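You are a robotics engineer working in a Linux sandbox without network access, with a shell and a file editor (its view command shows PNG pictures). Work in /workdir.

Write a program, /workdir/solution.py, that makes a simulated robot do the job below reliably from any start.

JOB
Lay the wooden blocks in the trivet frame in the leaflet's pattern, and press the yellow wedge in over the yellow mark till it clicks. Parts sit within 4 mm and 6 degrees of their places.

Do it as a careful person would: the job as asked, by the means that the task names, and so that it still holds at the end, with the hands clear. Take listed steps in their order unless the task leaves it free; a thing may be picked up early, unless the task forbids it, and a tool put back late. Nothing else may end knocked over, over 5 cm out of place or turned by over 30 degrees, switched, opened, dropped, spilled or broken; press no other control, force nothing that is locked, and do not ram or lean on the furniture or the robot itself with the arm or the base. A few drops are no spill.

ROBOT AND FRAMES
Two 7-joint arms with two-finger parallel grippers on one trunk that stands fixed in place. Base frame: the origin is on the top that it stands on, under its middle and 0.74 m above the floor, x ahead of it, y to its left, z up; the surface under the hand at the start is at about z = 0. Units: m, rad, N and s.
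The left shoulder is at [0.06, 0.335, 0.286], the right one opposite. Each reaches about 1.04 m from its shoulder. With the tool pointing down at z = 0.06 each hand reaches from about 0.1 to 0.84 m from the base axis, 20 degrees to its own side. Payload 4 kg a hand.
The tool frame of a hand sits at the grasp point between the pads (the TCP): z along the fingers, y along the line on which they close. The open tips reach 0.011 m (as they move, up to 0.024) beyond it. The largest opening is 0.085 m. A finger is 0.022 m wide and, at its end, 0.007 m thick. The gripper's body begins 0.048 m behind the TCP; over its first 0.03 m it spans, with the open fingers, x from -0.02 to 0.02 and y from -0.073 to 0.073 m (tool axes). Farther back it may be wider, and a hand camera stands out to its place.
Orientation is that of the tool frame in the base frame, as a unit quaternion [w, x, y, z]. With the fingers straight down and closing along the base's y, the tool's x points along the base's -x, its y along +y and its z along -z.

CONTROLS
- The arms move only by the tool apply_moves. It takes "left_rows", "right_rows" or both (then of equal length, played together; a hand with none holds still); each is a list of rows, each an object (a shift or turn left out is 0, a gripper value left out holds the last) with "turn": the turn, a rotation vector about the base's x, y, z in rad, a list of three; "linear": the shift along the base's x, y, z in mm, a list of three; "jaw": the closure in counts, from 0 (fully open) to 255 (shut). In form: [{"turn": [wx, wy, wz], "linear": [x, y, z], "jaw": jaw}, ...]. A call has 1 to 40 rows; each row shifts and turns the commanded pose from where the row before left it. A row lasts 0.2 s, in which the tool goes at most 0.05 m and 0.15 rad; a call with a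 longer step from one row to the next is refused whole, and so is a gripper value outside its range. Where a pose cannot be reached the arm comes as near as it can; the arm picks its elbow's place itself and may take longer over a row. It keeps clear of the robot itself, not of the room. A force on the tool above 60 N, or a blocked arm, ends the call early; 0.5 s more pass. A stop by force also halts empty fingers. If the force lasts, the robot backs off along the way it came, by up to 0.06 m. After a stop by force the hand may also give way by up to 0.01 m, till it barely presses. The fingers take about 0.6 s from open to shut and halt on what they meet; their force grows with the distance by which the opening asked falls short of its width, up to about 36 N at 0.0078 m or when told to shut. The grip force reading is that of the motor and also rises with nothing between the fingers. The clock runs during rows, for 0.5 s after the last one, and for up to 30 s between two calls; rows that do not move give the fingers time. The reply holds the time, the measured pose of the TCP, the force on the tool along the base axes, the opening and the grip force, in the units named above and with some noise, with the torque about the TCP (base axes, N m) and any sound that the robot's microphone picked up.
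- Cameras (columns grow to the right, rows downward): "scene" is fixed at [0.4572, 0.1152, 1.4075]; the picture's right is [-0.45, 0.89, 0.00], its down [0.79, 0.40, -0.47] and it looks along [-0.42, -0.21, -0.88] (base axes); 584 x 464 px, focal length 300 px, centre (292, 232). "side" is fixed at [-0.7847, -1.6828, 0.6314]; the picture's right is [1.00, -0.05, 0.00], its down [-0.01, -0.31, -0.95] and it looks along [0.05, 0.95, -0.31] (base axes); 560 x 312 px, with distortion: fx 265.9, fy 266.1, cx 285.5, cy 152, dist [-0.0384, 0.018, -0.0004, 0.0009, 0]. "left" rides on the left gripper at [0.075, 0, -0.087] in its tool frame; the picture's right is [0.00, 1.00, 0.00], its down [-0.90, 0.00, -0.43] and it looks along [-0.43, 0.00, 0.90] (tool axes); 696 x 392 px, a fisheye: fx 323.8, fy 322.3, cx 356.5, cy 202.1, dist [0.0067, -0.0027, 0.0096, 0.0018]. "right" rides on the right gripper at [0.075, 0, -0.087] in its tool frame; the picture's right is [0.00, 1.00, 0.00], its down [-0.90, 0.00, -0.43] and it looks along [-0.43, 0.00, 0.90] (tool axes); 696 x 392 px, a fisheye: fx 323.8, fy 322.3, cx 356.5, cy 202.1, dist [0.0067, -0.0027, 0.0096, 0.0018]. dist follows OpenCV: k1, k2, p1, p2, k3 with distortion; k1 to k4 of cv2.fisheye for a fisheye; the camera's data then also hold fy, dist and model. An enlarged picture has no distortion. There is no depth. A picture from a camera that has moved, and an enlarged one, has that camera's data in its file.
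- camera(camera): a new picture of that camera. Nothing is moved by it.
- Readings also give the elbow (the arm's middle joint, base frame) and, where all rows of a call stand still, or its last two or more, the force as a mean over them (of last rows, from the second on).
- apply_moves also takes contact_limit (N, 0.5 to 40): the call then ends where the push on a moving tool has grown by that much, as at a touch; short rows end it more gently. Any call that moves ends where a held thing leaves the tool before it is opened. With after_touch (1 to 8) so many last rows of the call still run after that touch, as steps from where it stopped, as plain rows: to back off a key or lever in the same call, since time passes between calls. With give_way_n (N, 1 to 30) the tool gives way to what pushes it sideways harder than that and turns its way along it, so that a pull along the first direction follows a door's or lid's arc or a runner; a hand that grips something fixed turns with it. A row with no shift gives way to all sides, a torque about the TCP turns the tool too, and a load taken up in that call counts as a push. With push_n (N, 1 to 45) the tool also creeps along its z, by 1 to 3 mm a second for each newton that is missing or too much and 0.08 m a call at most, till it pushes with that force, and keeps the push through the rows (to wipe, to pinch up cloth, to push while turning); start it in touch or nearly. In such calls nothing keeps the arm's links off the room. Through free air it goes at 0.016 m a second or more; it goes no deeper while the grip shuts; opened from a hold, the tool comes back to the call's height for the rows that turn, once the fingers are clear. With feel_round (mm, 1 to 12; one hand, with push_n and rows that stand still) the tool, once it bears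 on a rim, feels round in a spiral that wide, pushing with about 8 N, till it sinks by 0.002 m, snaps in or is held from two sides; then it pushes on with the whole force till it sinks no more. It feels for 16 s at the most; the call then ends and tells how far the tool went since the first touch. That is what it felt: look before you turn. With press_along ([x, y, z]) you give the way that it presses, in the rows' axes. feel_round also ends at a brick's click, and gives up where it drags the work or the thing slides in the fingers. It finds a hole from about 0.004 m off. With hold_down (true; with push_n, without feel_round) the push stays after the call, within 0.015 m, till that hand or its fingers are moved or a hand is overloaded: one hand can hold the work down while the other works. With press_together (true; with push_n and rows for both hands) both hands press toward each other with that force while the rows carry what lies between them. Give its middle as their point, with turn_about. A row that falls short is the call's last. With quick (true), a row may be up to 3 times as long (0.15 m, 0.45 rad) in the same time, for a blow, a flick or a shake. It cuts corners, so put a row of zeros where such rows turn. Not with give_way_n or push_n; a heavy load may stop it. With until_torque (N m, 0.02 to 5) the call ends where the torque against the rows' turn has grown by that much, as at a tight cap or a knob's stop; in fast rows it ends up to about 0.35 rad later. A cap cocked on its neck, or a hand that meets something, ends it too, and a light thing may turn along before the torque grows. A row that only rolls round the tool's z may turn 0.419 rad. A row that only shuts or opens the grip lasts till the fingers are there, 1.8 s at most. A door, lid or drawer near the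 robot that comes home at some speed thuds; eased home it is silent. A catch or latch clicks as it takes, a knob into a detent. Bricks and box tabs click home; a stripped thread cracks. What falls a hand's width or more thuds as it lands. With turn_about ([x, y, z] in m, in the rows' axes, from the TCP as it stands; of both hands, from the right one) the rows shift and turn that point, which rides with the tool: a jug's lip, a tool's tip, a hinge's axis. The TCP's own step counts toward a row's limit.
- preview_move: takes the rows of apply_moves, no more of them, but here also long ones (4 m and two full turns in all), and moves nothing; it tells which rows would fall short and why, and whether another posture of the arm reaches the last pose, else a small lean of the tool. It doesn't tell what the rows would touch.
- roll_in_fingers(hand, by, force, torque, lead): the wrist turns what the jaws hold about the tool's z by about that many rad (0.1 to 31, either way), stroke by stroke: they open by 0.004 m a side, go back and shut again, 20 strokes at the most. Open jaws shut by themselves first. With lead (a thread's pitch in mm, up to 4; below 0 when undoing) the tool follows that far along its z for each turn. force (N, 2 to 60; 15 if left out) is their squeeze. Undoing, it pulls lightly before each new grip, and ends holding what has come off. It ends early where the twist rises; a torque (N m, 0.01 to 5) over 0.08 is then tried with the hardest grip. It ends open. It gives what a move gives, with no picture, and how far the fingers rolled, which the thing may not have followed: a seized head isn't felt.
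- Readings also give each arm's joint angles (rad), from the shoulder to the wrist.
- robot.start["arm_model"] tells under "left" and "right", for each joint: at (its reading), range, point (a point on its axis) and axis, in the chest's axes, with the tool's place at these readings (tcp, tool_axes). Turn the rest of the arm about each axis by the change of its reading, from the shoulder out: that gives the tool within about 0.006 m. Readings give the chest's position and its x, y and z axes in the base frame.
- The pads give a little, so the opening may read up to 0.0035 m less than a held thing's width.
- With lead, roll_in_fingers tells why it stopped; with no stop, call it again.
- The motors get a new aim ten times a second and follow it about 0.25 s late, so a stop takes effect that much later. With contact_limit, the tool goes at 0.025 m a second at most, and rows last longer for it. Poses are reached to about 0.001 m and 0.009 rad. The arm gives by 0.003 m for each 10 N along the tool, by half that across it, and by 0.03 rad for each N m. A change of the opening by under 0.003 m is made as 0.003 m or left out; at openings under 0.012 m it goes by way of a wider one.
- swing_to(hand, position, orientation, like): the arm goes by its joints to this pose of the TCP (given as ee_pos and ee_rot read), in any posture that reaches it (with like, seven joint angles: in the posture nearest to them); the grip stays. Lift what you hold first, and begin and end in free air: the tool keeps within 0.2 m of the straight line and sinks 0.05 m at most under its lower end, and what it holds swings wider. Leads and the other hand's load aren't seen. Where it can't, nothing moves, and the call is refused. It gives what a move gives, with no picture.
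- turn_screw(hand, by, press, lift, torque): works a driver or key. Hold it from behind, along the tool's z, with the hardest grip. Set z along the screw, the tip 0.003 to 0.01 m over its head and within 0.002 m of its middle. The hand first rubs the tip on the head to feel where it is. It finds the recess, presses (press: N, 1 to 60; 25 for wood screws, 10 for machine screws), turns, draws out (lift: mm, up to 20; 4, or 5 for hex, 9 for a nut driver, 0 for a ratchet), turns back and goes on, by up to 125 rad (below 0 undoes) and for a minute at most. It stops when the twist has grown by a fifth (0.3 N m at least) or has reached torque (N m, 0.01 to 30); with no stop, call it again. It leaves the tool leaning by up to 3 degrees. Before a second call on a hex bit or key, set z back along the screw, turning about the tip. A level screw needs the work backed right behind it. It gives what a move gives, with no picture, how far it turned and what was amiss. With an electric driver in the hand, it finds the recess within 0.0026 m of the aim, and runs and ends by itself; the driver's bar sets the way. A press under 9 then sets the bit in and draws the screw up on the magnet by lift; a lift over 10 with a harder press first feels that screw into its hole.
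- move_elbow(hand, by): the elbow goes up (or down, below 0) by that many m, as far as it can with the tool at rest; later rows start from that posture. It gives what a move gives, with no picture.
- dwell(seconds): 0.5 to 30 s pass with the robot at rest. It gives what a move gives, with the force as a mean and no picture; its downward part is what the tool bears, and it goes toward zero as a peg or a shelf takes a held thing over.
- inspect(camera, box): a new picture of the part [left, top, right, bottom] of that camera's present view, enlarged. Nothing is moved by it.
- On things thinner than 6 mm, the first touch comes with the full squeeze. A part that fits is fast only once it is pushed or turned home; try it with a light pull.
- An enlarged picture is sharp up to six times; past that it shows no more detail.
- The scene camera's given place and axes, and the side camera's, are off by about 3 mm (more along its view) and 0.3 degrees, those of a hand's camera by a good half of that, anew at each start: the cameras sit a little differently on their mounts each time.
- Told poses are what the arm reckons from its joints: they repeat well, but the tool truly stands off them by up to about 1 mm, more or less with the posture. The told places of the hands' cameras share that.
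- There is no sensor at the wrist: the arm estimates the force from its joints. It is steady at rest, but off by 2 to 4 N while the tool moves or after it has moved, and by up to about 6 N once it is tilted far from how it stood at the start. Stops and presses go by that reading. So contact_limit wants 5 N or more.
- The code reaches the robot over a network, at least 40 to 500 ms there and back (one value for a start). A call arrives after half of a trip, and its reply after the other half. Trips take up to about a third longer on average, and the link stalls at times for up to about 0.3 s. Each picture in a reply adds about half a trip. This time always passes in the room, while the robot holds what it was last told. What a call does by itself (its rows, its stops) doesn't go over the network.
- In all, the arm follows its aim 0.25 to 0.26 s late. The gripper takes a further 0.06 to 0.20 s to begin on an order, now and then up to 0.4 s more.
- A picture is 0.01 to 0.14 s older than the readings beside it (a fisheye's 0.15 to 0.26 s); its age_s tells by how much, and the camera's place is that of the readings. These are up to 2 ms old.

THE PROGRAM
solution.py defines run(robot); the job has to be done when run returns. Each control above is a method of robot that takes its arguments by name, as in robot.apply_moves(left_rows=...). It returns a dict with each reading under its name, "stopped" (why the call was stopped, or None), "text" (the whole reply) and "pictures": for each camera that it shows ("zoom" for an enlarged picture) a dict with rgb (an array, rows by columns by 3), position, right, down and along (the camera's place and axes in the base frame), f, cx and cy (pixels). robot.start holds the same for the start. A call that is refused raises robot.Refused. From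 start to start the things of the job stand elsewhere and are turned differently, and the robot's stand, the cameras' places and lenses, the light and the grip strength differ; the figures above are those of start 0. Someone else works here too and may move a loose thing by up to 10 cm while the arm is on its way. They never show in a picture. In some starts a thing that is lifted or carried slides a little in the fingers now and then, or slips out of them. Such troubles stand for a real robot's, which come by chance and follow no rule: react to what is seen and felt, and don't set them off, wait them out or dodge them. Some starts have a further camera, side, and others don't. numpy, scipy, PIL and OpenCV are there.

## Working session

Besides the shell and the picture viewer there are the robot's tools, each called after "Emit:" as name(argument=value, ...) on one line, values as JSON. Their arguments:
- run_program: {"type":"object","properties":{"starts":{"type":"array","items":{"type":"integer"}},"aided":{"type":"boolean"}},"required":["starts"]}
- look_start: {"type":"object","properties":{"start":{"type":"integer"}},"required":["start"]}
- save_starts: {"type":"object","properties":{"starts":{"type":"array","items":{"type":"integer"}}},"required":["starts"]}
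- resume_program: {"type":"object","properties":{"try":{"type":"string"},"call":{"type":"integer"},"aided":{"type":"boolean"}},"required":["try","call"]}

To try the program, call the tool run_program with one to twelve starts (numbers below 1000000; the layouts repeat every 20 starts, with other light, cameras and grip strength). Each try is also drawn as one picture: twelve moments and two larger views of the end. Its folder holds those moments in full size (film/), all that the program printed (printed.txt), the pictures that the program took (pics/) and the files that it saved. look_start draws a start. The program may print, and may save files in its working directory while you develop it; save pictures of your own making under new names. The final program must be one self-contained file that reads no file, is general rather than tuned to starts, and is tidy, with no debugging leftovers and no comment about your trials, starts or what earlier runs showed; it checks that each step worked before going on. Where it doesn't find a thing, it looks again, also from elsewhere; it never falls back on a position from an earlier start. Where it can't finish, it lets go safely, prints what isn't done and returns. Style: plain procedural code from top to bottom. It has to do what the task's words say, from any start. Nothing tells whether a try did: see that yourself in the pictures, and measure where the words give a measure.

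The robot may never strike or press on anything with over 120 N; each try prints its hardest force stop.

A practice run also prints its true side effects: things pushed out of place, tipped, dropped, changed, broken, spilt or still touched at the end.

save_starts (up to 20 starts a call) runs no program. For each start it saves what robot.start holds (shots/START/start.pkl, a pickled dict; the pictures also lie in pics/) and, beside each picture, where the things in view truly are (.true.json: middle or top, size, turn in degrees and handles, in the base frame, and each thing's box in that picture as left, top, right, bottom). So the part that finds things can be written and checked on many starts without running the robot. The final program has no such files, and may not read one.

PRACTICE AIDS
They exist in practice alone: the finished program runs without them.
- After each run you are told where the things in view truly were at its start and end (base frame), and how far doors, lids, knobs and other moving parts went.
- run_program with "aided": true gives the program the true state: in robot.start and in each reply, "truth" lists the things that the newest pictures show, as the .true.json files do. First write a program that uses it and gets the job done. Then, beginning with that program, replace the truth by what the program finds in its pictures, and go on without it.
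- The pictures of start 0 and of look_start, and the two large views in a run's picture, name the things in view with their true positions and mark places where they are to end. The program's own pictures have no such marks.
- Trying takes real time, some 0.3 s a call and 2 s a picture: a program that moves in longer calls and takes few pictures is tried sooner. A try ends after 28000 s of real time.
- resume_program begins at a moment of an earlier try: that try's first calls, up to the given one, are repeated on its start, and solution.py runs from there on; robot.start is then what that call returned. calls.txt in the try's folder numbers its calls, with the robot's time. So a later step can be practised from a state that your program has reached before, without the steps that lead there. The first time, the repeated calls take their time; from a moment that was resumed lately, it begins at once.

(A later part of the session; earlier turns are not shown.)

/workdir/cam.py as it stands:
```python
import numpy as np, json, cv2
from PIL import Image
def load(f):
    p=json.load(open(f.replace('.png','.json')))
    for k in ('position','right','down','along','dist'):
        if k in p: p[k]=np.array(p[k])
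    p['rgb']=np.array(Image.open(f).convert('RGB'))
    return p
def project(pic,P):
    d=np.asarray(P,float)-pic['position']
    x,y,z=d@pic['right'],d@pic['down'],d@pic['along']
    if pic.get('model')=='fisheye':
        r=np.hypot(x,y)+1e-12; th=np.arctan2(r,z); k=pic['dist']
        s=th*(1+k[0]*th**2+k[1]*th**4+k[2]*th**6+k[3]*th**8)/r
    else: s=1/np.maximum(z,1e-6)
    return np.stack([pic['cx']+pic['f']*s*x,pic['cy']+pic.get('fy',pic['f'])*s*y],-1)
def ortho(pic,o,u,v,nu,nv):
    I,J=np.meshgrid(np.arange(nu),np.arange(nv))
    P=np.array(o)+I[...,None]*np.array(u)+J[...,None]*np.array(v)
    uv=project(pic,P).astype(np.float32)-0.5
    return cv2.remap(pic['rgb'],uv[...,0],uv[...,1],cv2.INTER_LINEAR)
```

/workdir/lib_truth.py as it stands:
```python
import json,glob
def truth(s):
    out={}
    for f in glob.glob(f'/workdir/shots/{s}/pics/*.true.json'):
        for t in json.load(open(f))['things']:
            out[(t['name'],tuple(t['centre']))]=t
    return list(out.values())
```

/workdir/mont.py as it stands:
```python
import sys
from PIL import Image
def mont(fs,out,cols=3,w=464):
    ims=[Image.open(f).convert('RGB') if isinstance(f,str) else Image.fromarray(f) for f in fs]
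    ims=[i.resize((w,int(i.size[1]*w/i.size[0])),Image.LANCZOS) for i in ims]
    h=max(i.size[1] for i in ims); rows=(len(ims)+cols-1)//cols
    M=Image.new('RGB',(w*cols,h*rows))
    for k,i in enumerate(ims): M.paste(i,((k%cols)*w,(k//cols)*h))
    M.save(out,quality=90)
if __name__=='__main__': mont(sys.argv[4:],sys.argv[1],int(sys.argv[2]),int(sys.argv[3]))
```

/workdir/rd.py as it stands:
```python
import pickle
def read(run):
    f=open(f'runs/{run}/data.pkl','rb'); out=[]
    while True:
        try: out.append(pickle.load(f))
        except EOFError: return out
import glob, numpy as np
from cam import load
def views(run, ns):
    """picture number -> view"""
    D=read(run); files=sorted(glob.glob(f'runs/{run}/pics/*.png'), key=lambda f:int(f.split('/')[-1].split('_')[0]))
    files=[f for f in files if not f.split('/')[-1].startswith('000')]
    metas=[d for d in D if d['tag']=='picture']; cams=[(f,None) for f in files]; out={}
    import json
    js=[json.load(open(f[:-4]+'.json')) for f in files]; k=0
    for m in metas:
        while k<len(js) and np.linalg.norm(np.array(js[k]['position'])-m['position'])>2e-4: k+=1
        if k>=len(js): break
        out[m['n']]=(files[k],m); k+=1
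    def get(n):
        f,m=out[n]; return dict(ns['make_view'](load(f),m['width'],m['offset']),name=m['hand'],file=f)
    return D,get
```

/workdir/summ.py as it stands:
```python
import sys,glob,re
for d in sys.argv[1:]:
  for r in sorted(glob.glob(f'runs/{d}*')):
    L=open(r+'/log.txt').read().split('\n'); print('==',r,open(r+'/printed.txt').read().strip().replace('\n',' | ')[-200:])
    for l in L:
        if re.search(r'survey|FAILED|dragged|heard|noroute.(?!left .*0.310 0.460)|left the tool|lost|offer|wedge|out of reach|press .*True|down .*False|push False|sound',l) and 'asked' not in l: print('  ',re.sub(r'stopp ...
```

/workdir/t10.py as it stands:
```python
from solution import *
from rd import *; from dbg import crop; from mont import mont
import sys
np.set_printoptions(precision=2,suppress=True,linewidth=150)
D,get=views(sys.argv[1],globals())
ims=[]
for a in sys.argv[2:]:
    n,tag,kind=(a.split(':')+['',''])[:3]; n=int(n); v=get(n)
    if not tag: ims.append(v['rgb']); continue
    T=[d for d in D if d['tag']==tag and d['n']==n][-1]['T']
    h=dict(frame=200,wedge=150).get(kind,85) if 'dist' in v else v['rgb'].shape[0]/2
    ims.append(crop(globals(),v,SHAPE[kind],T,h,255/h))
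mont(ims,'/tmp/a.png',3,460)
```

Emit:
run_program(starts=[20,22,25,35,36,37])

```text
start 20: the program ran to its end; ended at 1668 s after 836 calls; force stops 0; side effects: none; picture: runs/016_start20/film.png
truly, at the start (base frame, m): trivet frame middle [0.267, -0.024, 0.017], turned -7.0 degrees; long walnut block middle [0.252, -0.417, 0.021], turned -150.0 degrees; long maple block middle [0.356, -0.156, 0.021], turned -95.0 degrees; long cherry block middle [0.453, -0.32, 0.021], turned -66.0 degrees; square maple block middle [0.217, 0.33, 0.021], turned 62.0 degrees; long cherry block middle [0.344, 0.323, 0.021], turned 168.0 degrees; long walnut block middle [0.339, -0.239, 0.021], turned 48.0 degrees; square maple block middle [0.264, -0.247, 0.021], turned -163.0 degrees; square cherry block middle [0.286, 0.148, 0.021], turned -165.0 degrees; long walnut block middle [0.136, 0.24, 0.011], turned -13.0 degrees; long maple block middle [0.387, -0.397, 0.021], turned -28.0 degrees; square cherry block middle [0.3, 0.26, 0.021], turned -94.0 degrees; long maple block middle [0.489, 0.063, 0.021], turned 96.0 degrees; long cherry block middle [0.424, 0.028, 0.021], turned -111.0 degrees; long walnut block middle [0.172, -0.303, 0.017], turned 16.0 degrees; locking wedge middle [0.43, -0.097, 0.017], turned 30.0 degrees
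truly, at the end (base frame, m): trivet frame middle [0.267, -0.024, 0.017], turned -7.0 degrees; long walnut block middle [0.44, 0.02, 0.021], turned 0.0 degrees; long maple block middle [0.291, -0.011, 0.028], turned 173.0 degrees; long cherry block middle [0.453, -0.32, 0.021], turned -66.0 degrees; square maple block middle [0.336, -0.016, 0.029], turned 83.0 degrees; long cherry block middle [0.232, -0.004, 0.027], turned 172.0 degrees; long walnut block middle [0.205, 0.029, 0.027], turned -7.0 degrees; square maple block middle [0.187, 0.001, 0.027], turned 83.0 degrees; square cherry block middle [0.183, -0.029, 0.027], turned 173.0 degrees; long walnut block middle [0.228, -0.035, 0.027], turned -7.0 degrees; long maple block middle [0.287, -0.042, 0.028], turned -6.0 degrees; square cherry block middle [0.332, -0.047, 0.029], turned -97.0 degrees; long maple block middle [0.265, 0.022, 0.028], turned -7.0 degrees; long cherry block middle [0.325, 0.015, 0.029], turned 173.0 degrees; long walnut block middle [0.171, -0.303, 0.017], turned 16.0 degrees; locking wedge middle [0.43, -0.097, 0.017], turned 31.0 degrees
Not finished: the maple long could not be put in its place. Still to be laid: maple long, cherry long, walnut long, yellow wedge.
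filled 11 pictures 262

start 22: the program ran to its end; ended at 862 s after 457 calls; force stops 0; side effects: none; picture: runs/016_start22/film.png
truly, at the start (base frame, m): trivet frame middle [0.231, -0.196, 0.019], turned 114.0 degrees; long walnut block middle [0.338, -0.457, 0.021], turned 79.0 degrees; long maple block middle [0.415, -0.25, 0.021], turned -170.0 degrees; long cherry block middle [0.449, -0.39, 0.021], turned -161.0 degrees; square maple block middle [0.258, 0.311, 0.021], turned 85.0 degrees; long cherry block middle [0.396, 0.216, 0.021], turned 135.0 degrees; long walnut block middle [0.48, -0.093, 0.021], turned -49.0 degrees; square maple block middle [0.153, -0.383, 0.011], turned 155.0 degrees; square cherry block middle [0.301, 0.046, 0.021], turned -47.0 degrees; long walnut block middle [0.137, 0.167, 0.011], turned -84.0 degrees; long maple block middle [0.341, -0.372, 0.021], turned 124.0 degrees; square cherry block middle [0.298, 0.212, 0.021], turned -94.0 degrees; long maple block middle [0.398, 0.033, 0.021], turned 53.0 degrees; long cherry block middle [0.394, 0.115, 0.021], turned -122.0 degrees; long walnut block middle [0.207, -0.373, 0.021], turned -81.0 degrees; locking wedge middle [0.419, -0.078, 0.021], turned 0.0 degrees
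truly, at the end (base frame, m): trivet frame middle [0.231, -0.196, 0.019], turned 114.0 degrees; long walnut block middle [0.208, -0.182, 0.029], turned 114.0 degrees; long maple block middle [0.192, -0.221, 0.029], turned 114.0 degrees; long cherry block middle [0.275, -0.185, 0.029], turned 114.0 degrees; square maple block middle [0.25, -0.278, 0.029], turned 114.0 degrees; long cherry block middle [0.168, -0.166, 0.029], turned 114.0 degrees; long walnut block middle [0.216, -0.276, 0.029], turned 114.0 degrees; square maple block middle [0.19, -0.141, 0.029], turned 24.0 degrees; square cherry block middle [0.277, -0.266, 0.029], turned -66.0 degrees; long walnut block middle [0.251, -0.13, 0.029], turned -66.0 degrees; long maple block middle [0.235, -0.17, 0.029], turned 114.0 degrees; square cherry block middle [0.217, -0.129, 0.029], turned -66.0 degrees; long maple block middle [0.299, -0.24, 0.029], turned 114.0 degrees; long cherry block middle [0.232, -0.237, 0.029], turned 114.0 degrees; long walnut block middle [0.259, -0.225, 0.029], turned -66.0 degrees; locking wedge middle [0.195, -0.114, 0.029], turned 114.0 degrees
filled 15 pictures 94

start 25: the program ran to its end; ended at 1373 s after 658 calls; force stops 0; side effects: none; picture: runs/016_start25/film.png
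truly, at the start (base frame, m): trivet frame middle [0.285, -0.13, 0.019], turned -90.0 degrees; long walnut block middle [0.259, -0.516, 0.021], turned -124.0 degrees; long maple block middle [0.459, -0.206, 0.021], turned 90.0 degrees; long cherry block middle [0.296, -0.297, 0.021], turned -113.0 degrees; square maple block middle [0.147, 0.15, 0.011], turned -80.0 degrees; long cherry block middle [0.307, 0.239, 0.021], turned -38.0 degrees; long walnut block middle [0.384, -0.283, 0.021], turned -66.0 degrees; square maple block middle [0.159, -0.316, 0.011], turned 104.0 degrees; square cherry block middle [0.31, 0.037, 0.021], turned 76.0 degrees; long walnut block middle [0.222, 0.233, 0.021], turned -63.0 degrees; long maple block middle [0.394, -0.512, 0.021], turned -106.0 degrees; square cherry block middle [0.296, 0.088, 0.021], turned 1.0 degrees; long maple block middle [0.431, -0.021, 0.021], turned 12.0 degrees; long cherry block middle [0.395, 0.056, 0.021], turned 44.0 degrees; long walnut block middle [0.157, -0.457, 0.011], turned 144.0 degrees; locking wedge middle [0.451, -0.107, 0.017], turned -101.0 degrees
truly, at the end (base frame, m): trivet frame middle [0.285, -0.13, 0.019], turned -90.0 degrees; long walnut block middle [0.301, -0.152, 0.029], turned -90.0 degrees; long maple block middle [0.271, -0.153, 0.029], turned 90.0 degrees; long cherry block middle [0.241, -0.122, 0.029], turned -90.0 degrees; square maple block middle [0.301, -0.047, 0.029], turned -90.0 degrees; long cherry block middle [0.301, -0.092, 0.029], turned -90.0 degrees; long walnut block middle [0.331, -0.062, 0.029], turned -90.0 degrees; square maple block middle [0.301, -0.197, 0.029], turned 90.0 degrees; square cherry block middle [0.271, -0.197, 0.029],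 turned 90.0 degrees; long walnut block middle [0.271, -0.092, 0.029], turned -90.0 degrees; long maple block middle [0.24, -0.062, 0.029], turned 90.0 degrees; square cherry block middle [0.271, -0.047, 0.029], turned 0.0 degrees; long maple block middle [0.331, -0.122, 0.029], turned 90.0 degrees; long cherry block middle [0.331, -0.182, 0.029], turned -90.0 degrees; long walnut block middle [0.241, -0.183, 0.029], turned 90.0 degrees; locking wedge middle [0.285, -0.22, 0.029], turned 90.0 degrees
filled 15 pictures 164

start 35: the program ran to its end; ended at 1135 s after 635 calls; force stops 0; side effects: none; picture: runs/016_start35/film.png
truly, at the start (base frame, m): trivet frame middle [0.216, -0.002, 0.017], turned 1.0 degrees; long walnut block middle [0.268, -0.292, 0.021], turned 13.0 degrees; long maple block middle [0.4, -0.093, 0.021], turned -65.0 degrees; long cherry block middle [0.397, -0.264, 0.021], turned -104.0 degrees; square maple block middle [0.18, 0.348, 0.021], turned -136.0 degrees; long cherry block middle [0.379, 0.374, 0.021], turned -86.0 degrees; long walnut block middle [0.432, 0.015, 0.021], turned 137.0 degrees; square maple block middle [0.169, -0.356, 0.021], turned 162.0 degrees; square cherry block middle [0.259, 0.179, 0.021], turned 18.0 degrees; long walnut block middle [0.089, 0.215, 0.011], turned 168.0 degrees; long maple block middle [0.362, -0.355, 0.021], turned 19.0 degrees; square cherry block middle [0.25, 0.31, 0.021], turned -94.0 degrees; long maple block middle [0.316, 0.165, 0.021], turned 76.0 degrees; long cherry block middle [0.428, 0.223, 0.021], turned 124.0 degrees; long walnut block middle [0.203, -0.235, 0.021], turned 94.0 degrees; locking wedge middle [0.294, -0.16, 0.017], turned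 -10.0 degrees
truly, at the end (base frame, m): trivet frame middle [0.216, -0.002, 0.017], turned 1.0 degrees; long walnut block middle [0.179, -0.017, 0.027], turned 1.0 degrees; long maple block middle [0.149, -0.048, 0.027], turned 1.0 degrees; long cherry block middle [0.268, 0.044, 0.029], turned 1.0 degrees; square maple block middle [0.133, 0.012, 0.027], turned -89.0 degrees; long cherry block middle [0.209, -0.046, 0.028], turned -179.0 degrees; long walnut block middle [0.148, 0.043, 0.027], turned -179.0 degrees; square maple block middle [0.283, 0.015, 0.029], turned 91.0 degrees; square cherry block middle [0.134, -0.017, 0.027], turned -179.0 degrees; long walnut block middle [0.269, -0.045, 0.029], turned 1.0 degrees; long maple block middle [0.209, 0.043, 0.028], turned 1.0 degrees; square cherry block middle [0.284, -0.015, 0.029], turned -179.0 degrees; long maple block middle [0.239, -0.016, 0.028], turned 1.0 degrees; long cherry block middle [0.178, 0.013, 0.027], turned -179.0 degrees; long walnut block middle [0.238, 0.014, 0.028], turned -179.0 degrees; locking wedge middle [0.306, 0.0, 0.029], turned -179.0 degrees
filled 15 pictures 160

start 36: the program ran to its end; ended at 1718 s after 871 calls; force stops 0; side effects: none; picture: runs/016_start36/film.png
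truly, at the start (base frame, m): trivet frame middle [0.285, -0.03, 0.019], turned -90.0 degrees; long walnut block middle [0.33, -0.404, 0.021], turned 12.0 degrees; long maple block middle [0.474, -0.239, 0.021], turned -123.0 degrees; long cherry block middle [0.3, -0.22, 0.021], turned -91.0 degrees; square maple block middle [0.172, 0.191, 0.015], turned 138.0 degrees; long cherry block middle [0.371, 0.241, 0.021], turned -175.0 degrees; long walnut block middle [0.476, -0.044, 0.021], turned 16.0 degrees; square maple block middle [0.175, -0.372, 0.011], turned 6.0 degrees; square cherry block middle [0.3, 0.16, 0.021], turned -89.0 degrees; long walnut block middle [0.168, 0.329, 0.011], turned 80.0 degrees; long maple block middle [0.371, -0.321, 0.021], turned -97.0 degrees; square cherry block middle [0.293, 0.213, 0.021], turned 158.0 degrees; long maple block middle [0.377, 0.171, 0.021], turned -79.0 degrees; long cherry block middle [0.461, 0.077, 0.021], turned 6.0 degrees; long walnut block middle [0.235, -0.228, 0.021], turned 160.0 degrees; locking wedge middle [0.396, 0.053, 0.017], turned -174.0 degrees
truly, at the end (base frame, m): trivet frame middle [0.285, -0.03, 0.019], turned -90.0 degrees; long walnut block middle [0.331, 0.038, 0.029], turned 90.0 degrees; long maple block middle [0.331, -0.023, 0.029], turned -90.0 degrees; long cherry block middle [0.331, -0.083, 0.029], turned -90.0 degrees; square maple block middle [0.301, -0.098, 0.029], turned -180.0 degrees; long cherry block middle [0.24, -0.023, 0.029], turned 90.0 degrees; long walnut block middle [0.301, -0.052, 0.029], turned 90.0 degrees; square maple block middle [0.301, 0.053, 0.029], turned 0.0 degrees; square cherry block middle [0.271, 0.052, 0.029], turned 180.0 degrees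; long walnut block middle [0.24, -0.083, 0.029], turned 90.0 degrees; long maple block middle [0.241, 0.037, 0.029], turned -90.0 degrees; square cherry block middle [0.271, -0.098, 0.029], turned 90.0 degrees; long maple block middle [0.271, -0.053, 0.029], turned -90.0 degrees; long cherry block middle [0.301, 0.008, 0.029], turned 90.0 degrees; long walnut block middle [0.271, 0.007, 0.029], turned -90.0 degrees; locking wedge middle [0.285, -0.12, 0.029], turned -90.0 degrees
filled 15 pictures 268

start 37: the program ran to its end; ended at 134 s after 82 calls; force stops 0; side effects: none; picture: runs/016_start37/film.png
truly, at the start (base frame, m): trivet frame middle [0.235, 0.02, 0.019], turned -90.0 degrees; long walnut block middle [0.331, -0.333, 0.021], turned 70.0 degrees; long maple block middle [0.423, -0.006, 0.021], turned -86.0 degrees; long cherry block middle [0.25, -0.17, 0.021], turned -91.0 degrees; square maple block middle [0.127, 0.393, 0.015], turned 15.0 degrees; long cherry block middle [0.413, 0.3, 0.021], turned 7.0 degrees; long walnut block middle [0.428, -0.181, 0.021], turned -66.0 degrees; square maple block middle [0.1, -0.236, 0.011], turned -120.0 degrees; square cherry block middle [0.249, 0.376, 0.021], turned 118.0 degrees; long walnut block middle [0.223, 0.247, 0.021], turned 111.0 degrees; long maple block middle [0.245, -0.354, 0.021], turned 12.0 degrees; square cherry block middle [0.237, 0.162, 0.021], turned -116.0 degrees; long maple block middle [0.315, 0.21, 0.021], turned -89.0 degrees; long cherry block middle [0.394, 0.171, 0.021], turned -37.0 degrees; long walnut block middle [0.166, -0.32, 0.021], turned 164.0 degrees; locking wedge middle [0.335, -0.035, 0.017], turned -176.0 degrees
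truly, at the end (base frame, m): trivet frame middle [0.235, 0.02, 0.019], turned -90.0 degrees; long walnut block middle [0.331, -0.333, 0.021], turned 70.0 degrees; long maple block middle [0.423, -0.006, 0.021], turned -86.0 degrees; long cherry block middle [0.25, -0.17, 0.021], turned -91.0 degrees; square maple block middle [0.127, 0.393, 0.015], turned 15.0 degrees; long cherry block middle [0.413, 0.3, 0.021], turned 7.0 degrees; long walnut block middle [0.428, -0.181, 0.021], turned -66.0 degrees; square maple block middle [0.1, -0.236, 0.011], turned -120.0 degrees; square cherry block middle [0.249, 0.376, 0.021], turned 118.0 degrees; long walnut block middle [0.223, 0.247, 0.021], turned 111.0 degrees; long maple block middle [0.245, -0.354, 0.021], turned 12.0 degrees; square cherry block middle [0.237, 0.162, 0.021], turned -116.0 degrees; long maple block middle [0.315, 0.21, 0.021], turned -89.0 degrees; long cherry block middle [0.394, 0.171, 0.021], turned -37.0 degrees; long walnut block middle [0.166, -0.32, 0.021], turned 164.0 degrees; locking wedge middle [0.335, -0.035, 0.017], turned -176.0 degrees
Not finished: the leaflet's pattern or the frame was not found. Still to be laid: everything.
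filled 0 pictures 36
```

```bash
cd /workdir; ls -la --time-style=full-iso runs/016*/log.txt | awk '{print $7,$9}'; python summ.py 016_start22 016_start25 016_start35 | cut -c1-110
```

```text
04:34:46.982355443 runs/016_start20/log.txt
04:20:06.178932886 runs/016_start22/log.txt
04:29:12.080452715 runs/016_start25/log.txt
04:26:07.935420279 runs/016_start35/log.txt
04:34:48.652990204 runs/016_start36/log.txt
04:08:30.350426248 runs/016_start37/log.txt
== runs/016_start22 filled 15 pictures 94
   59 p11 survey 7 15 [0.231 -0.197 0.019]
   263 p30 noroute left [0.242 -0.256 0.076] [0.252 -0.277 0.116]
   269 p31 noroute left [0.244 -0.257 0.076] [0.252 -0.277 0.116]
   810 p88 plan right wedge yellow 0.204 True [0.000 0.000 -1.000]
   817 p90 examine wedge yellow right [0.419 -0.081 0.019] [0.000 0.000 1.000] 0.93 [0.4 -2.3 -2.8]
   855 p94 reply right None ['heard: snap']
   855 p94 press -3.49 [-3.7, -0.2, 23.9] True
== runs/016_start25 filled 15 pictures 164
   48 p10 survey 7 15 [0.284 -0.128 0.020]
   137 p20 lost right 0
   140 p20 FAILED step
   170 p27 survey 7 13 [0.283 -0.128 0.019]
   376 p48 lost left 0
   379 p48 FAILED step
   404 p55 survey 7 9 [0.283 -0.129 0.018]
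   464 p60 FAILED step
   504 p68 survey 7 9 [0.283 -0.129 0.018]
   560 p73 FAILED step
   600 p81 survey 7 9 [0.283 -0.128 0.019]
   628 p83 lost left 0
   631 p83 FAILED step
   659 p90 survey 7 9 [0.283 -0.129 0.018]
   702 p93 FAILED step
   737 p101 survey 7 9 [0.283 -0.129 0.018]
   1015 p127 noroute left [0.319 -0.241 0.103] [0.294 -0.296 0.093]
   1015 p127 noroute left [0.319 -0.241 0.103] [0.297 -0.295 0.094]
   1015 p127 FAILED step
   1042 p134 survey 7 3 [0.283 -0.129 0.017]
   1212 p150 plan right wedge yellow 1.31 True [0.000 -0.000 -1.000]
   1225 p152 examine wedge yellow right [0.450 -0.107 0.018] [-0.000 1.000 0.000] 0.513 [0.334 -0.781 0.271]
   1225 p152 FAILED step
   1254 p159 survey 7 1 [0.283 -0.130 0.017]
   1254 p159 plan right wedge yellow 3.17 True [-0.000 -0.000 -1.000]
   1286 p161 examine wedge yellow right [0.450 -0.107 0.018] [-0.000 1.000 0.000] 0.571 [1.2 -1.3 -0.9]
   1314 p162 offer 0.879 [0.017 0.961 -0.459] [0.046 0.969 -0.576]
   1359 p164 reply left None ['heard: snap']
   1359 p164 press -0.371 [-1.6, 8.0, 18.5] True
== runs/016_start35 filled 15 pictures 160
   41 p10 survey 7 15 [0.216 -0.001 0.017]
   97 p16 reply right  15 (right hand): the held thing left the tool; 
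   97 p16 FAILED step
   97 p16 lost right 0
   124 p24 survey 8 14 [0.217 -0.003 0.018]
   294 p43 FAILED step
   320 p51 survey 8 10 [0.217 -0.003 0.019]
   338 p53 FAILED step
   362 p61 survey 8 10 [0.216 -0.001 0.017]
   394 p64 down 6.98 False [-0.8 -4.4 20.0]
   395 p64 FAILED step
   431 p73 survey 8 10 [0.217 -0.003 0.018]
   468 p76 down 6.86 False [-0.1 -3.9 19.9]
   469 p76 FAILED step
   504 p85 survey 8 10 [0.217 -0.003 0.018]
   537 p88 down 6.58 False [-0.1 -5.7 20.1]
   538 p88 FAILED step
   574 p97 survey 8 10 [0.216 -0.001 0.017]
   604 p101 lost left 0
   606 p101 FAILED step
   632 p109 survey 8 10 [0.217 -0.003 0.018]
   859 p133 noroute right [0.250 0.310 0.098] [0.360 -0.330 0.440]
   866 p133 reply right None ['right hand out of reach, approached as far as the arm can: row 3 (row 3: the ar
   866 p133 noroute right [0.251 0.309 0.170] [0.360 -0.330 0.440]
   1064 p155 plan right wedge yellow 0.412 True [-0.000 0.000 -1.000]
   1068 p157 examine wedge yellow right [0.295 -0.159 0.017] [0.000 -1.000 -0.000] 0.732 [0.7 -1.2 -0.9]
   1091 p158 offer 0.944 [0.6 -1.4 -0.5] [0.1 -1.2 1.1]
   1127 p160 reply left None ['heard: snap']
   1127 p160 press -1.44 [-1.8, 4.5, 18.8] True
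```

```bash
cd /workdir && awk '$1>=118 && $1<=175 || $1>=355 && $1<=705' runs/016_start25/log.txt | grep -v " state \| frame \| survey " | cut -c1-125; python - <<'E'
from lib_truth import truth
for t in truth(5): print(t['name'],t['centre'],t['yaw'],t.get('tilt'),end='; ') if 'square' in t['name'] else 0
E
```

```text
122 p17 push True [0.125 0.140 -0.560] 0
125 p18 slot 0.671 [0.154 0.384 0.451] [0.500 0.000] 0
125 p18 plan right long cherry 0.179 True [0.000 0.000 -1.000]
130 p20 examine long cherry right [0.394 0.057 0.020] [0.000 -0.000 1.000] 0.858 [-2.5 -0.7 -1.1]
137 p20 grip 0 [-0.402 -0.048 -0.693]
137 p20 lost right 0
140 p20 FAILED step
145 p20 noroute left [0.360 0.330 0.440] [0.310 0.460 0.310]
170 p27 plan right long cherry 0.142 True [0.000 -0.000 -1.000]
355 p46 reply right stopped in row 5 (right hand): the force on the tool changed by as much as was asked; the  []
356 p46 aside [0.400 -0.020 0.022]
358 p46 plan left square maple 0.558 True [0.002 0.001 -1.000]
370 p48 examine square maple left [0.401 -0.020 0.023] [0.000 0.000 1.000] 0.896 [1.0 -0.0 1.0]
376 p48 grip 0 [-0.2 -1.1 4.7]
376 p48 lost left 0
379 p48 FAILED step
379 p48 noroute left [0.401 -0.020 0.101] [0.310 0.460 0.310]
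404 p55 plan right square maple 6.25 False [0.668 -0.099 -0.738]
428 p57 examine square maple right [0.406 -0.022 0.022] [-0.000 -0.000 1.000] 0.789 [-1.0 0.1 -1.1]
428 p57 plan left square maple 2.58 True [-0.000 0.000 -1.000]
445 p59 examine square maple left [0.407 -0.020 0.023] [-0.000 0.000 1.000] 0.897 [1.6 1.1 1.1]
452 p59 grip 0.0296 [0.095 0.416 0.384]
458 p60 held 0.824 [2.3 -0.1 0.5] [0.0 -10.5 -0.0]
462 p60 down 8.8 True [0.5 -3.0 0.4]
464 p60 FAILED step
472 p61 held 0.729 [-0.227 0.057 0.070] [-0.016 0.182 0.016]
477 p61 reply left stopped in row 5 (left hand): the force on the tool changed by as much as was asked; the c []
478 p61 aside [0.400 -0.021 0.025]
480 p61 noroute left [0.383 -0.021 0.102] [0.310 0.460 0.310]
504 p68 plan right square maple 6.26 False [0.655 -0.108 -0.748]
523 p70 examine square maple right [0.398 -0.021 0.022] [-0.000 -0.000 1.000] 0.828 [-1.1 0.5 0.2]
523 p70 plan left square maple 2.56 True [-0.000 0.000 -1.000]
541 p72 examine square maple left [0.400 -0.020 0.022] [-0.000 0.000 1.000] 0.876 [1.7 1.0 0.5]
547 p72 grip 0.0296 [-0.8 1.9 0.8]
554 p73 held 0.836 [1.9 -0.0 -0.2] [0.0 12.5 -0.0]
558 p73 down 8.21 True [-0.8 -3.8 0.6]
560 p73 FAILED step
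568 p74 held 0.753 [-0.8 0.1 1.0] [-0.0 -11.9 0.0]
574 p74 aside [0.400 -0.020 0.022]
575 p74 noroute left [0.398 -0.020 0.099] [0.310 0.460 0.310]
600 p81 plan left square maple 2.22 True [-0.035 -0.544 -0.838]
621 p83 examine square maple left [0.400 -0.019 0.023] [0.000 -0.000 1.000] 0.872 [1.7 6.2 3.5]
628 p83 grip 0 [0.1 0.2 4.4]
628 p83 lost left 0
631 p83 FAILED step
631 p83 noroute left [0.400 -0.019 0.101] [0.310 0.460 0.310]
659 p90 plan left square maple 4.18 True [0.000 -0.000 -1.000]
684 p92 examine square maple left [0.411 -0.022 0.023] [0.000 0.000 1.000] 0.864 [1.8 0.5 3.1]
690 p92 grip 0.0296 [0.214 0.295 -0.122]
696 p93 held 0.837 [2.4 -0.1 0.5] [0.0 -10.6 -0.0]
700 p93 down 9.24 True [0.5 -3.2 -0.3]
702 p93 FAILED step
705 p94 held 0.755 [-0.743 -0.008 0.772] [0.0 1.3 -0.0]
square maple block [0.147, 0.15, 0.011] -80.0 0; square maple block [0.159, -0.316, 0.011] 104.0 0; square cherry block [0.31, 0.037, 0.021] 76.0 0; square cherry block [0.296, 0.088, 0.021] 1.0 0; 
```

```bash
cd /workdir && python t10.py 016_start25 60:held:square 73:held:square 74:held:square 48:examine:square 152:examine:wedge 151:  2>&1 | tail -3
```

```text
(no output)
```

View /tmp/a.png

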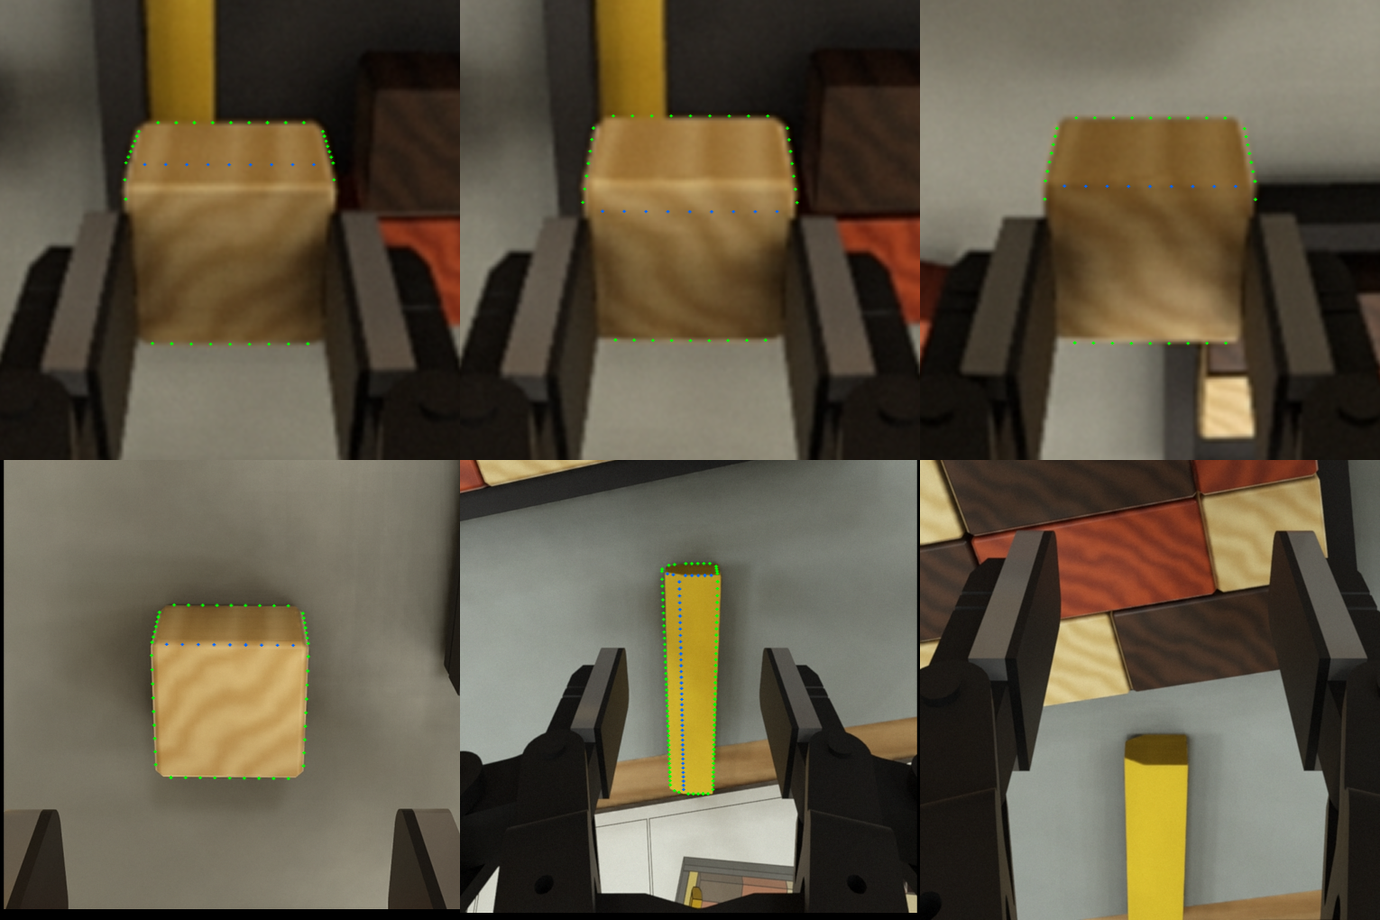

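```bash
cd /workdir && awk '$1>=270 && $1<=610' runs/016_start35/log.txt | grep -v " state \| frame \| survey \|0.310 0.460\|FAILED\|as was asked" | cut -c1-125; echo; awk '$1>=500 && $1<=860' runs/016_start20/log.txt | grep -v " state \| frame \|0.310 0.460\|FAILED\|as was asked" | cut -c1-125
```

```text
275 p41 grip 0.0601 [-0.085 -0.051 -0.826]
280 p42 held 0.715 [0.721 0.367 0.442] [-0.0 1.8 -0.0]
285 p42 down 8.06 True [0.0 -0.2 -1.3]
291 p42 push True [-0.901 -0.333 -0.702] 0
294 p43 slot 0.377 [0.140 0.020 -0.703] [0.9 -2.0] -2
338 p53 examine long walnut left [0.236 0.019 0.012] [0.000 -0.000 1.000] 0.25 [0.6 2.4 0.7]
362 p61 plan left long walnut 0.288 True [-0.068 0.053 -0.996]
380 p63 examine long walnut left [0.317 0.165 0.021] [-0.000 -0.000 1.000] 0.907 [0.467 0.251 0.640]
385 p63 grip 0.0597 [-0.834 0.197 0.708]
391 p64 held 0.913 [-0.198 -0.068 -0.014] [-0.0 2.4 0.1]
394 p64 down 6.98 False [-0.8 -4.4 20.0]
397 p65 held 0.836 [-0.541 -0.028 0.602] [0.038 0.077 -0.016]
402 p65 aside [0.380 0.060 0.021]
431 p73 plan left long walnut 0.291 True [0.023 -0.018 -1.000]
454 p75 examine long walnut left [0.381 0.061 0.021] [0.000 -0.000 1.000] 0.876 [0.003 0.372 0.314]
460 p75 grip 0.0601 [-0.381 0.456 0.592]
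465 p76 held 0.846 [0.455 -0.046 0.169] [-0.1 -1.8 0.1]
468 p76 down 6.86 False [-0.1 -3.9 19.9]
471 p77 held 0.778 [-0.282 0.137 0.132] [-0.0 1.5 0.0]
476 p77 aside [0.380 -0.000 0.021]
504 p85 plan left long walnut 0.157 True [0.000 -0.000 -1.000]
522 p87 examine long walnut left [0.381 0.000 0.022] [0.000 -0.000 1.000] 0.855 [-2.7 -0.7 9.7]
530 p87 grip 0.0601 [0.028 0.170 0.691]
534 p88 held 0.879 [0.762 -0.028 0.259] [-0.1 1.9 0.2]
537 p88 down 6.58 False [-0.1 -5.7 20.1]
540 p89 held 0.745 [-0.622 0.079 0.669] [-0.027 0.082 0.042]
545 p89 aside [0.380 0.001 0.021]
591 p99 examine long walnut left [0.240 0.014 0.028] [0.006 0.002 1.000] 0.698 [6.6 -1.8 15.3]
591 p99 plan left long walnut 7 False [-0.692 -0.010 -0.722]
598 p101 examine long walnut left [0.239 0.013 0.029] [0.000 -0.000 1.000] 0.82 [-0.3 -0.4 1.2]
604 p101 grip 0 [-0.542 0.308 0.776]
604 p101 lost left 0

512 p78 examine long cherry left [0.344 0.323 0.021] [-0.000 -0.000 1.000] 0.86 [-0.891 0.867 0.062]
517 p78 grip 0.06 [0.088 -0.219 0.762]
523 p79 held 0.889 [-0.926 -0.137 0.576] [0.060 -0.832 -0.094]
527 p79 down 6.14 True [0.464 -0.583 0.618]
534 p79 push True [-0.097 -0.489 0.052] 0
537 p80 slot 0.589 [0.885 0.411 -0.919] [0.5 -2.5] 0
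543 p80 push True [0.195 -0.152 0.426] 0
553 p81 slot 0.473 [0.735 0.250 -0.713] [1.0 -1.5] 0
553 p81 plan right long walnut 4.23 False [-0.254 -0.150 -0.955]
572 p83 examine long walnut right [0.252 -0.417 0.019] [-0.000 0.000 1.000] 0.88 [-0.9 -2.3 -1.4]
578 p83 grip 0.03 [-0.374 -0.593 -0.217]
585 p84 held 0.874 [-0.725 -0.137 -0.339] [-0.061 -0.875 -0.179]
590 p84 aside [0.360 0.078 0.018]
591 p84 plan right long walnut 0.316 True [0.004 0.003 -1.000]
599 p86 examine long walnut right [0.362 0.079 0.020] [0.000 -0.000 1.000] 0.875 [1.3 0.6 2.3]
605 p86 grip 0.06 [-0.424 -0.378 0.111]
609 p86 reply right stopped in row 5 (right hand): the held thing left the tool; the commanded pose is now the []
609 p86 lost right 0
641 p94 survey 8 10 [0.268 -0.026 0.018]
641 p94 plan right long walnut 0.776 True [0.049 -0.018 -0.999]
657 p96 examine long walnut right [0.355 -0.155 0.021] [0.000 -0.000 1.000] 0.871 [-1.7 -0.6 2.3]
663 p96 grip 0.0596 [-0.614 -0.122 -0.600]
669 p97 held 0.937 [-0.205 -0.111 -0.033] [-0.000 -0.349 0.027]
673 p97 down 8.03 True [0.4 -1.0 -1.0]
679 p97 push True [0.5 -0.3 -1.0] 0
682 p98 slot 0.47 [0.176 0.326 0.149] [1.000 0.017] 1
682 p98 plan right square maple 1.76 True [-0.000 0.000 -1.000]
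688 p100 examine square maple right [0.218 0.331 0.022] [0.000 -0.000 1.000] 0.875 [0.2 3.6 1.1]
694 p100 grip 0.0296 [0.1 -0.8 -1.1]
700 p101 held 0.877 [-0.463 0.021 -0.174] [-0.039 -0.293 0.042]
704 p101 down 8.49 True [0.5 -0.4 -1.3]
710 p101 push True [0.6 -0.5 -1.0] 0
713 p102 slot 0.359 [0.187 0.335 0.011] [1.000 1.000] 0
713 p102 plan left square cherry 0.558 True [0.000 0.000 -1.000]
724 p104 examine square cherry left [0.286 0.147 0.022] [-0.000 -0.000 1.000] 0.811 [-0.678 0.777 0.797]
729 p104 grip 0.03 [-1.5 1.3 -0.3]
734 p105 held 0.832 [-0.2 -0.2 2.6] [-0.007 -0.966 -0.050]
738 p105 down 5.08 True [-1.2 -0.0 -1.0]
745 p105 push True [-0.721 0.348 -0.959] 0
748 p106 slot 0.653 [0.877 0.437 -0.869] [0.000 -1.000] 0
748 p106 plan left long walnut 4.45 False [-0.509 0.119 -0.853]
755 p108 examine long walnut left [0.135 0.239 0.011] [0.000 -0.000 1.000] 0.875 [-1.3 1.7 1.4]
761 p108 grip 0.0296 [-0.509 0.647 -0.306]
766 p109 held 0.879 [-1.0 -0.2 2.5] [-0.011 -0.353 0.017]
772 p109 aside [0.360 0.080 0.019]
773 p109 plan left long walnut 1.18 True [0.007 0.005 -1.000]
779 p111 examine long walnut left [0.363 0.079 0.020] [-0.000 -0.000 1.000] 0.847 [2.8 -1.1 1.0]
785 p111 grip 0.06 [0.488 -0.161 0.146]
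790 p112 held 0.692 [-0.853 0.087 -0.008] [0.001 -0.679 0.006]
794 p112 down 7.39 True [1.3 -0.4 0.2]
801 p112 push True [1.0 -0.6 0.3] 0
804 p113 slot 0.611 [0.3 0.2 -1.2] [2.5 -2.5] -1
808 p113 push True [1.4 -0.1 -0.4] 0
810 p114 slot 0.568 [0.3 0.2 -1.1] [1.0 -3.5] 0
817 p114 push True [1.1 -0.1 -0.5] 0
822 p115 slot 0.654 [0.3 0.2 -1.2] [1.5 -1.0] -1
822 p115 plan right long maple 0.665 True [0.000 0.000 -1.000]
833 p117 examine long maple right [0.388 -0.396 0.020] [0.000 -0.000 1.000] 0.844 [-0.4 -1.5 0.8]
839 p117 grip 0.06 [-0.3 0.2 -1.1]
845 p118 held 0.835 [-0.004 -0.037 -0.400] [-0.033 -0.993 0.028]
849 p118 down 9.3 True [0.2 -0.8 -1.0]
856 p118 push True [0.437 -0.890 -0.959] 0
858 p119 slot 0.571 [0.162 0.324 0.260] [1.000 -0.500] 0
858 p119 plan right square cherry 1.14 True [-0.000 0.000 -1.000]
```

```bash
cd /workdir && python - <<'E'
from rd import *
np.set_printoptions(precision=2,suppress=True,linewidth=150)
D=[d for d in read('016_start20') if d['tag']=='survey']
for d in D:
    if d['n'] in (94,) or d is D[0]:
        print(d['n'])
        for p in d['parts']:
            if p['kind']=='long': print('  ',p['kind'],p['wood'],p['T'][:3,3].round(3).tolist(),'q%.2f'%p['quality'],p['colour'])
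E
python t10.py 016_start20 88 89 90 93 94 98; cp /tmp/a.png /tmp/b.png;  python t10.py 016_start35 43 42 99; python mont.py /tmp/c.png 1 1380 /tmp/b.png /tmp/a.png
```

```text
10
   long walnut [0.34, -0.237, 0.02] q0.84 [ 0.16 -0.42]
   long maple [0.357, -0.154, 0.019] q0.82 [0.13 0.44]
   long cherry [0.454, -0.318, 0.02] q0.89 [ 0.75 -0.55]
   long cherry [0.425, 0.03, 0.02] q0.92 [ 0.75 -0.45]
   long walnut [0.253, -0.415, 0.02] q0.83 [ 0.16 -0.52]
   long walnut [0.136, 0.237, 0.01] q0.75 [ 0.27 -0.83]
   long maple [0.388, -0.395, 0.019] q0.76 [0.12 0.39]
   long maple [0.49, 0.062, 0.023] q0.72 [0.14 0.37]
   long cherry [0.345, 0.322, 0.021] q0.84 [ 0.86 -0.71]
   long walnut [0.172, -0.302, 0.014] q0.83 [ 0.3  -1.14]
94
   long walnut [0.136, 0.237, 0.009] q0.75 [ 0.27 -0.81]
   long walnut [0.171, -0.302, 0.014] q0.83 [ 0.3  -1.13]
   long maple [0.537, -0.171, 0.019] q0.72 [0.04 0.42]
   long maple [0.388, -0.395, 0.02] q0.75 [0.12 0.41]
   long cherry [0.454, -0.318, 0.02] q0.90 [ 0.76 -0.5 ]
   long walnut [0.357, -0.154, 0.019] q0.81 [0.13 0.43]
```

View /tmp/c.png

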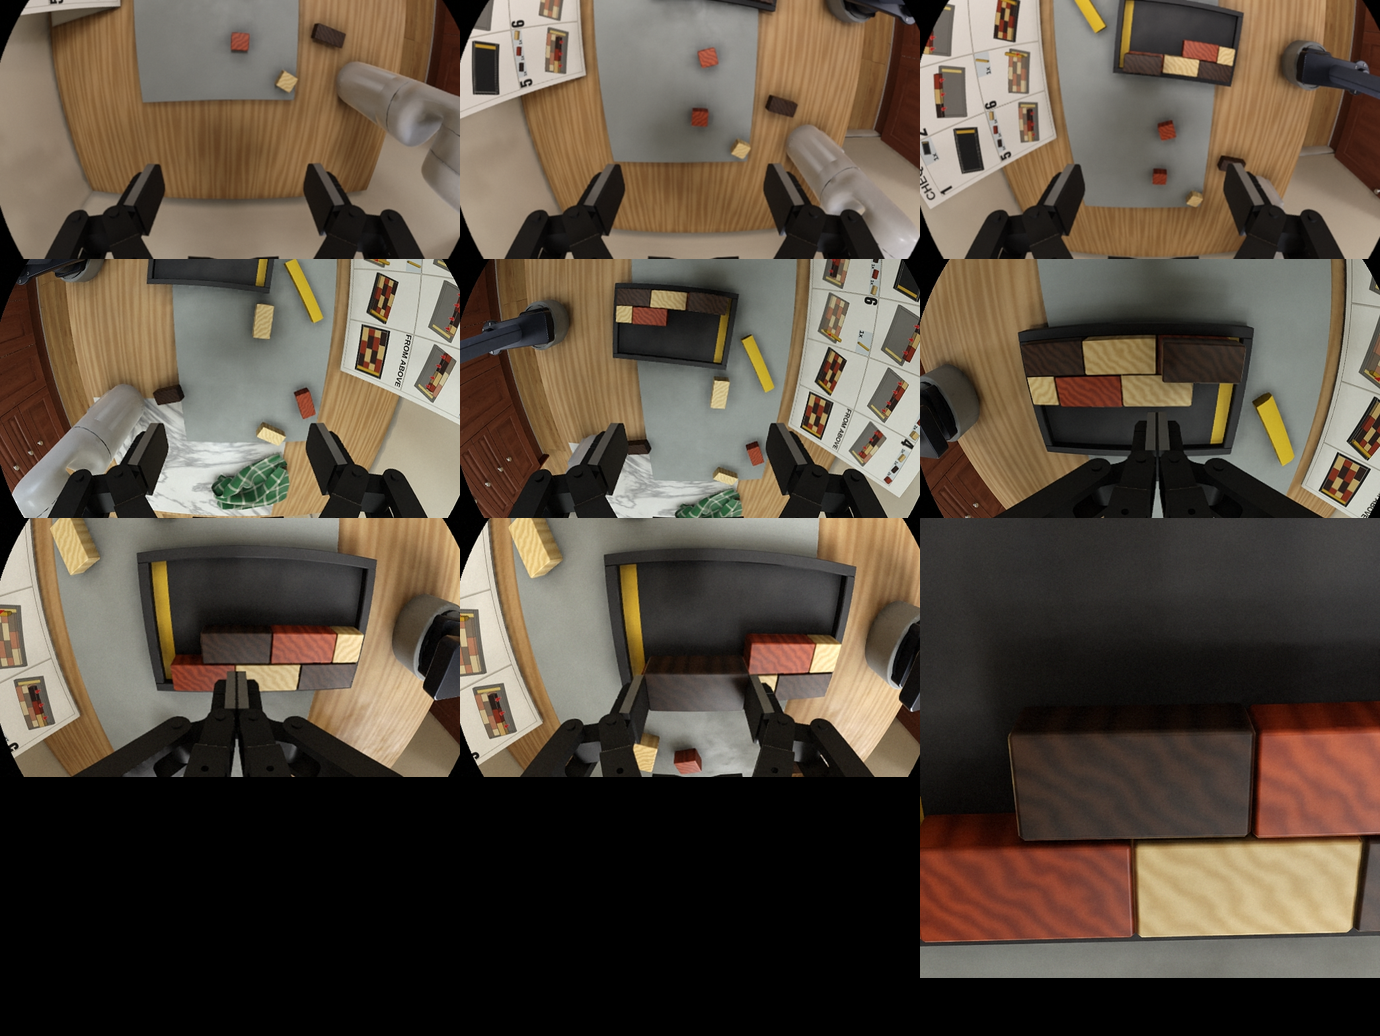

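```bash
cd /workdir && python summ.py 016_start36 | grep -v survey | cut -c1-110 | head -40; head -12 runs/016_start37/log.txt | cut -c1-120; ls runs/016_start37/pics/*zoom*png | head -20
```

```text
== runs/016_start36 filled 15 pictures 268
   563 p65 FAILED step
   634 p79 FAILED step
   705 p93 FAILED step
   775 p107 FAILED step
   845 p121 FAILED step
   915 p135 FAILED step
   986 p149 FAILED step
   1057 p163 FAILED step
   1127 p177 FAILED step
   1197 p191 FAILED step
   1265 p205 FAILED step
   1336 p219 FAILED step
   1403 p233 FAILED step
   1627 p262 examine wedge yellow left [0.394 0.053 0.018] [-0.000 1.000 0.000] 0.766 [-0.2 0.3 -1.2]
   1627 p262 plan left wedge yellow 0.442 True [0.000 -0.000 -1.000]
   1634 p264 examine wedge yellow left [0.394 0.053 0.018] [-0.000 1.000 -0.000] 0.824 [0.079 -0.197 -0.041]
   1656 p265 offer 0.868 [0.4 -0.4 -2.8] [0.1 1.0 1.0]
   1708 p268 reply right None ['heard: snap']
   1708 p268 press -2.08 [-1.5, -1.8, 16.0] True
17 p2 noroute left [0.360 0.330 0.440] [0.310 0.460 0.310]
52 p13 noroute left [0.360 0.330 0.440] [0.370 0.500 0.200]
runs/016_start37/pics/031_zoom.png
runs/016_start37/pics/034_zoom.png
runs/016_start37/pics/036_zoom.png
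runs/016_start37/pics/038_zoom.png
runs/016_start37/pics/066_zoom.png
runs/016_start37/pics/068_zoom.png
runs/016_start37/pics/070_zoom.png
runs/016_start37/pics/073_zoom.png
runs/016_start37/pics/093_zoom.png
runs/016_start37/pics/095_zoom.png
runs/016_start37/pics/097_zoom.png
runs/016_start37/pics/099_zoom.png
```

```bash
cd /workdir && awk '$1>=500 && $1<=640 || $1>=1400 && $1<=1480' runs/016_start36/log.txt | grep -v " state \| frame \|0.310 0.460\|as was asked" | cut -c1-125 | head -24; P=runs/016_start37/pics; python mont.py /tmp/a.png 4 300 $P/031_zoom.png $P/034_zoom.png $P/036_zoom.png $P/038_zoom.png; python t10.py 016_start37 5 9 8; cp /tmp/a.png /tmp/b.png;  python mont.py /tmp/a.png 4 300 $P/031_zoom.png $P/034_zoom.png $P/036_zoom.png $P/038_zoom.png; python mont.py /tmp/c.png 1 1300 /tmp/a.png /tmp/b.png
```

```text
502 p56 examine long maple left [0.376 0.171 0.022] [0.000 -0.000 1.000] 0.88 [-1.1 -0.3 -1.3]
508 p56 grip 0.0595 [0.1 -0.2 1.8]
514 p57 held 0.695 [2.1 -0.1 0.6] [0.010 0.927 0.059]
518 p57 down 4.86 True [-0.067 -0.287 0.153]
524 p57 push True [0.421 0.183 0.579] 0
527 p58 slot 0.618 [0.127 0.359 0.358] [3.0 -0.9] 1
532 p58 push True [0.590 0.422 0.962] 0
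534 p59 slot 0.611 [0.124 0.360 0.471] [1.5 -1.5] 0
534 p59 plan left square cherry 0.21 True [0.000 0.000 -1.000]
540 p61 examine square cherry left [0.291 0.213 0.021] [0.000 -0.000 1.000] 0.782 [-0.6 0.6 -2.2]
540 p61 plan right square cherry 1.49 True [0.000 -0.000 -1.000]
552 p63 examine square cherry right [0.294 0.213 0.020] [0.000 0.000 1.000] 0.842 [3.0 0.3 -0.4]
552 p63 plan left square cherry 0.563 True [-0.000 0.000 -1.000]
563 p65 examine square cherry left [0.292 0.213 0.020] [-0.000 0.000 1.000] 0.751 [-2.0 0.0 -0.1]
563 p65 FAILED step
590 p73 survey 8 5 [0.283 -0.030 0.018]
590 p73 plan left square cherry 0.175 True [-0.000 0.000 -1.000]
610 p75 examine square cherry left [0.291 0.213 0.021] [0.000 0.000 1.000] 0.742 [0.1 0.3 -1.4]
610 p75 plan right square cherry 1.57 True [-0.000 0.000 -1.000]
622 p77 examine square cherry right [0.294 0.213 0.020] [0.000 -0.000 1.000] 0.827 [2.4 0.2 -1.0]
622 p77 plan left square cherry 0.563 True [0.000 0.000 -1.000]
634 p79 examine square cherry left [0.291 0.213 0.021] [0.000 0.000 1.000] 0.754 [-2.1 0.0 0.4]
634 p79 FAILED step
1403 p233 examine square cherry right [0.294 0.213 0.021] [0.000 -0.000 1.000] 0.809 [2.1 0.1 -0.1]
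```

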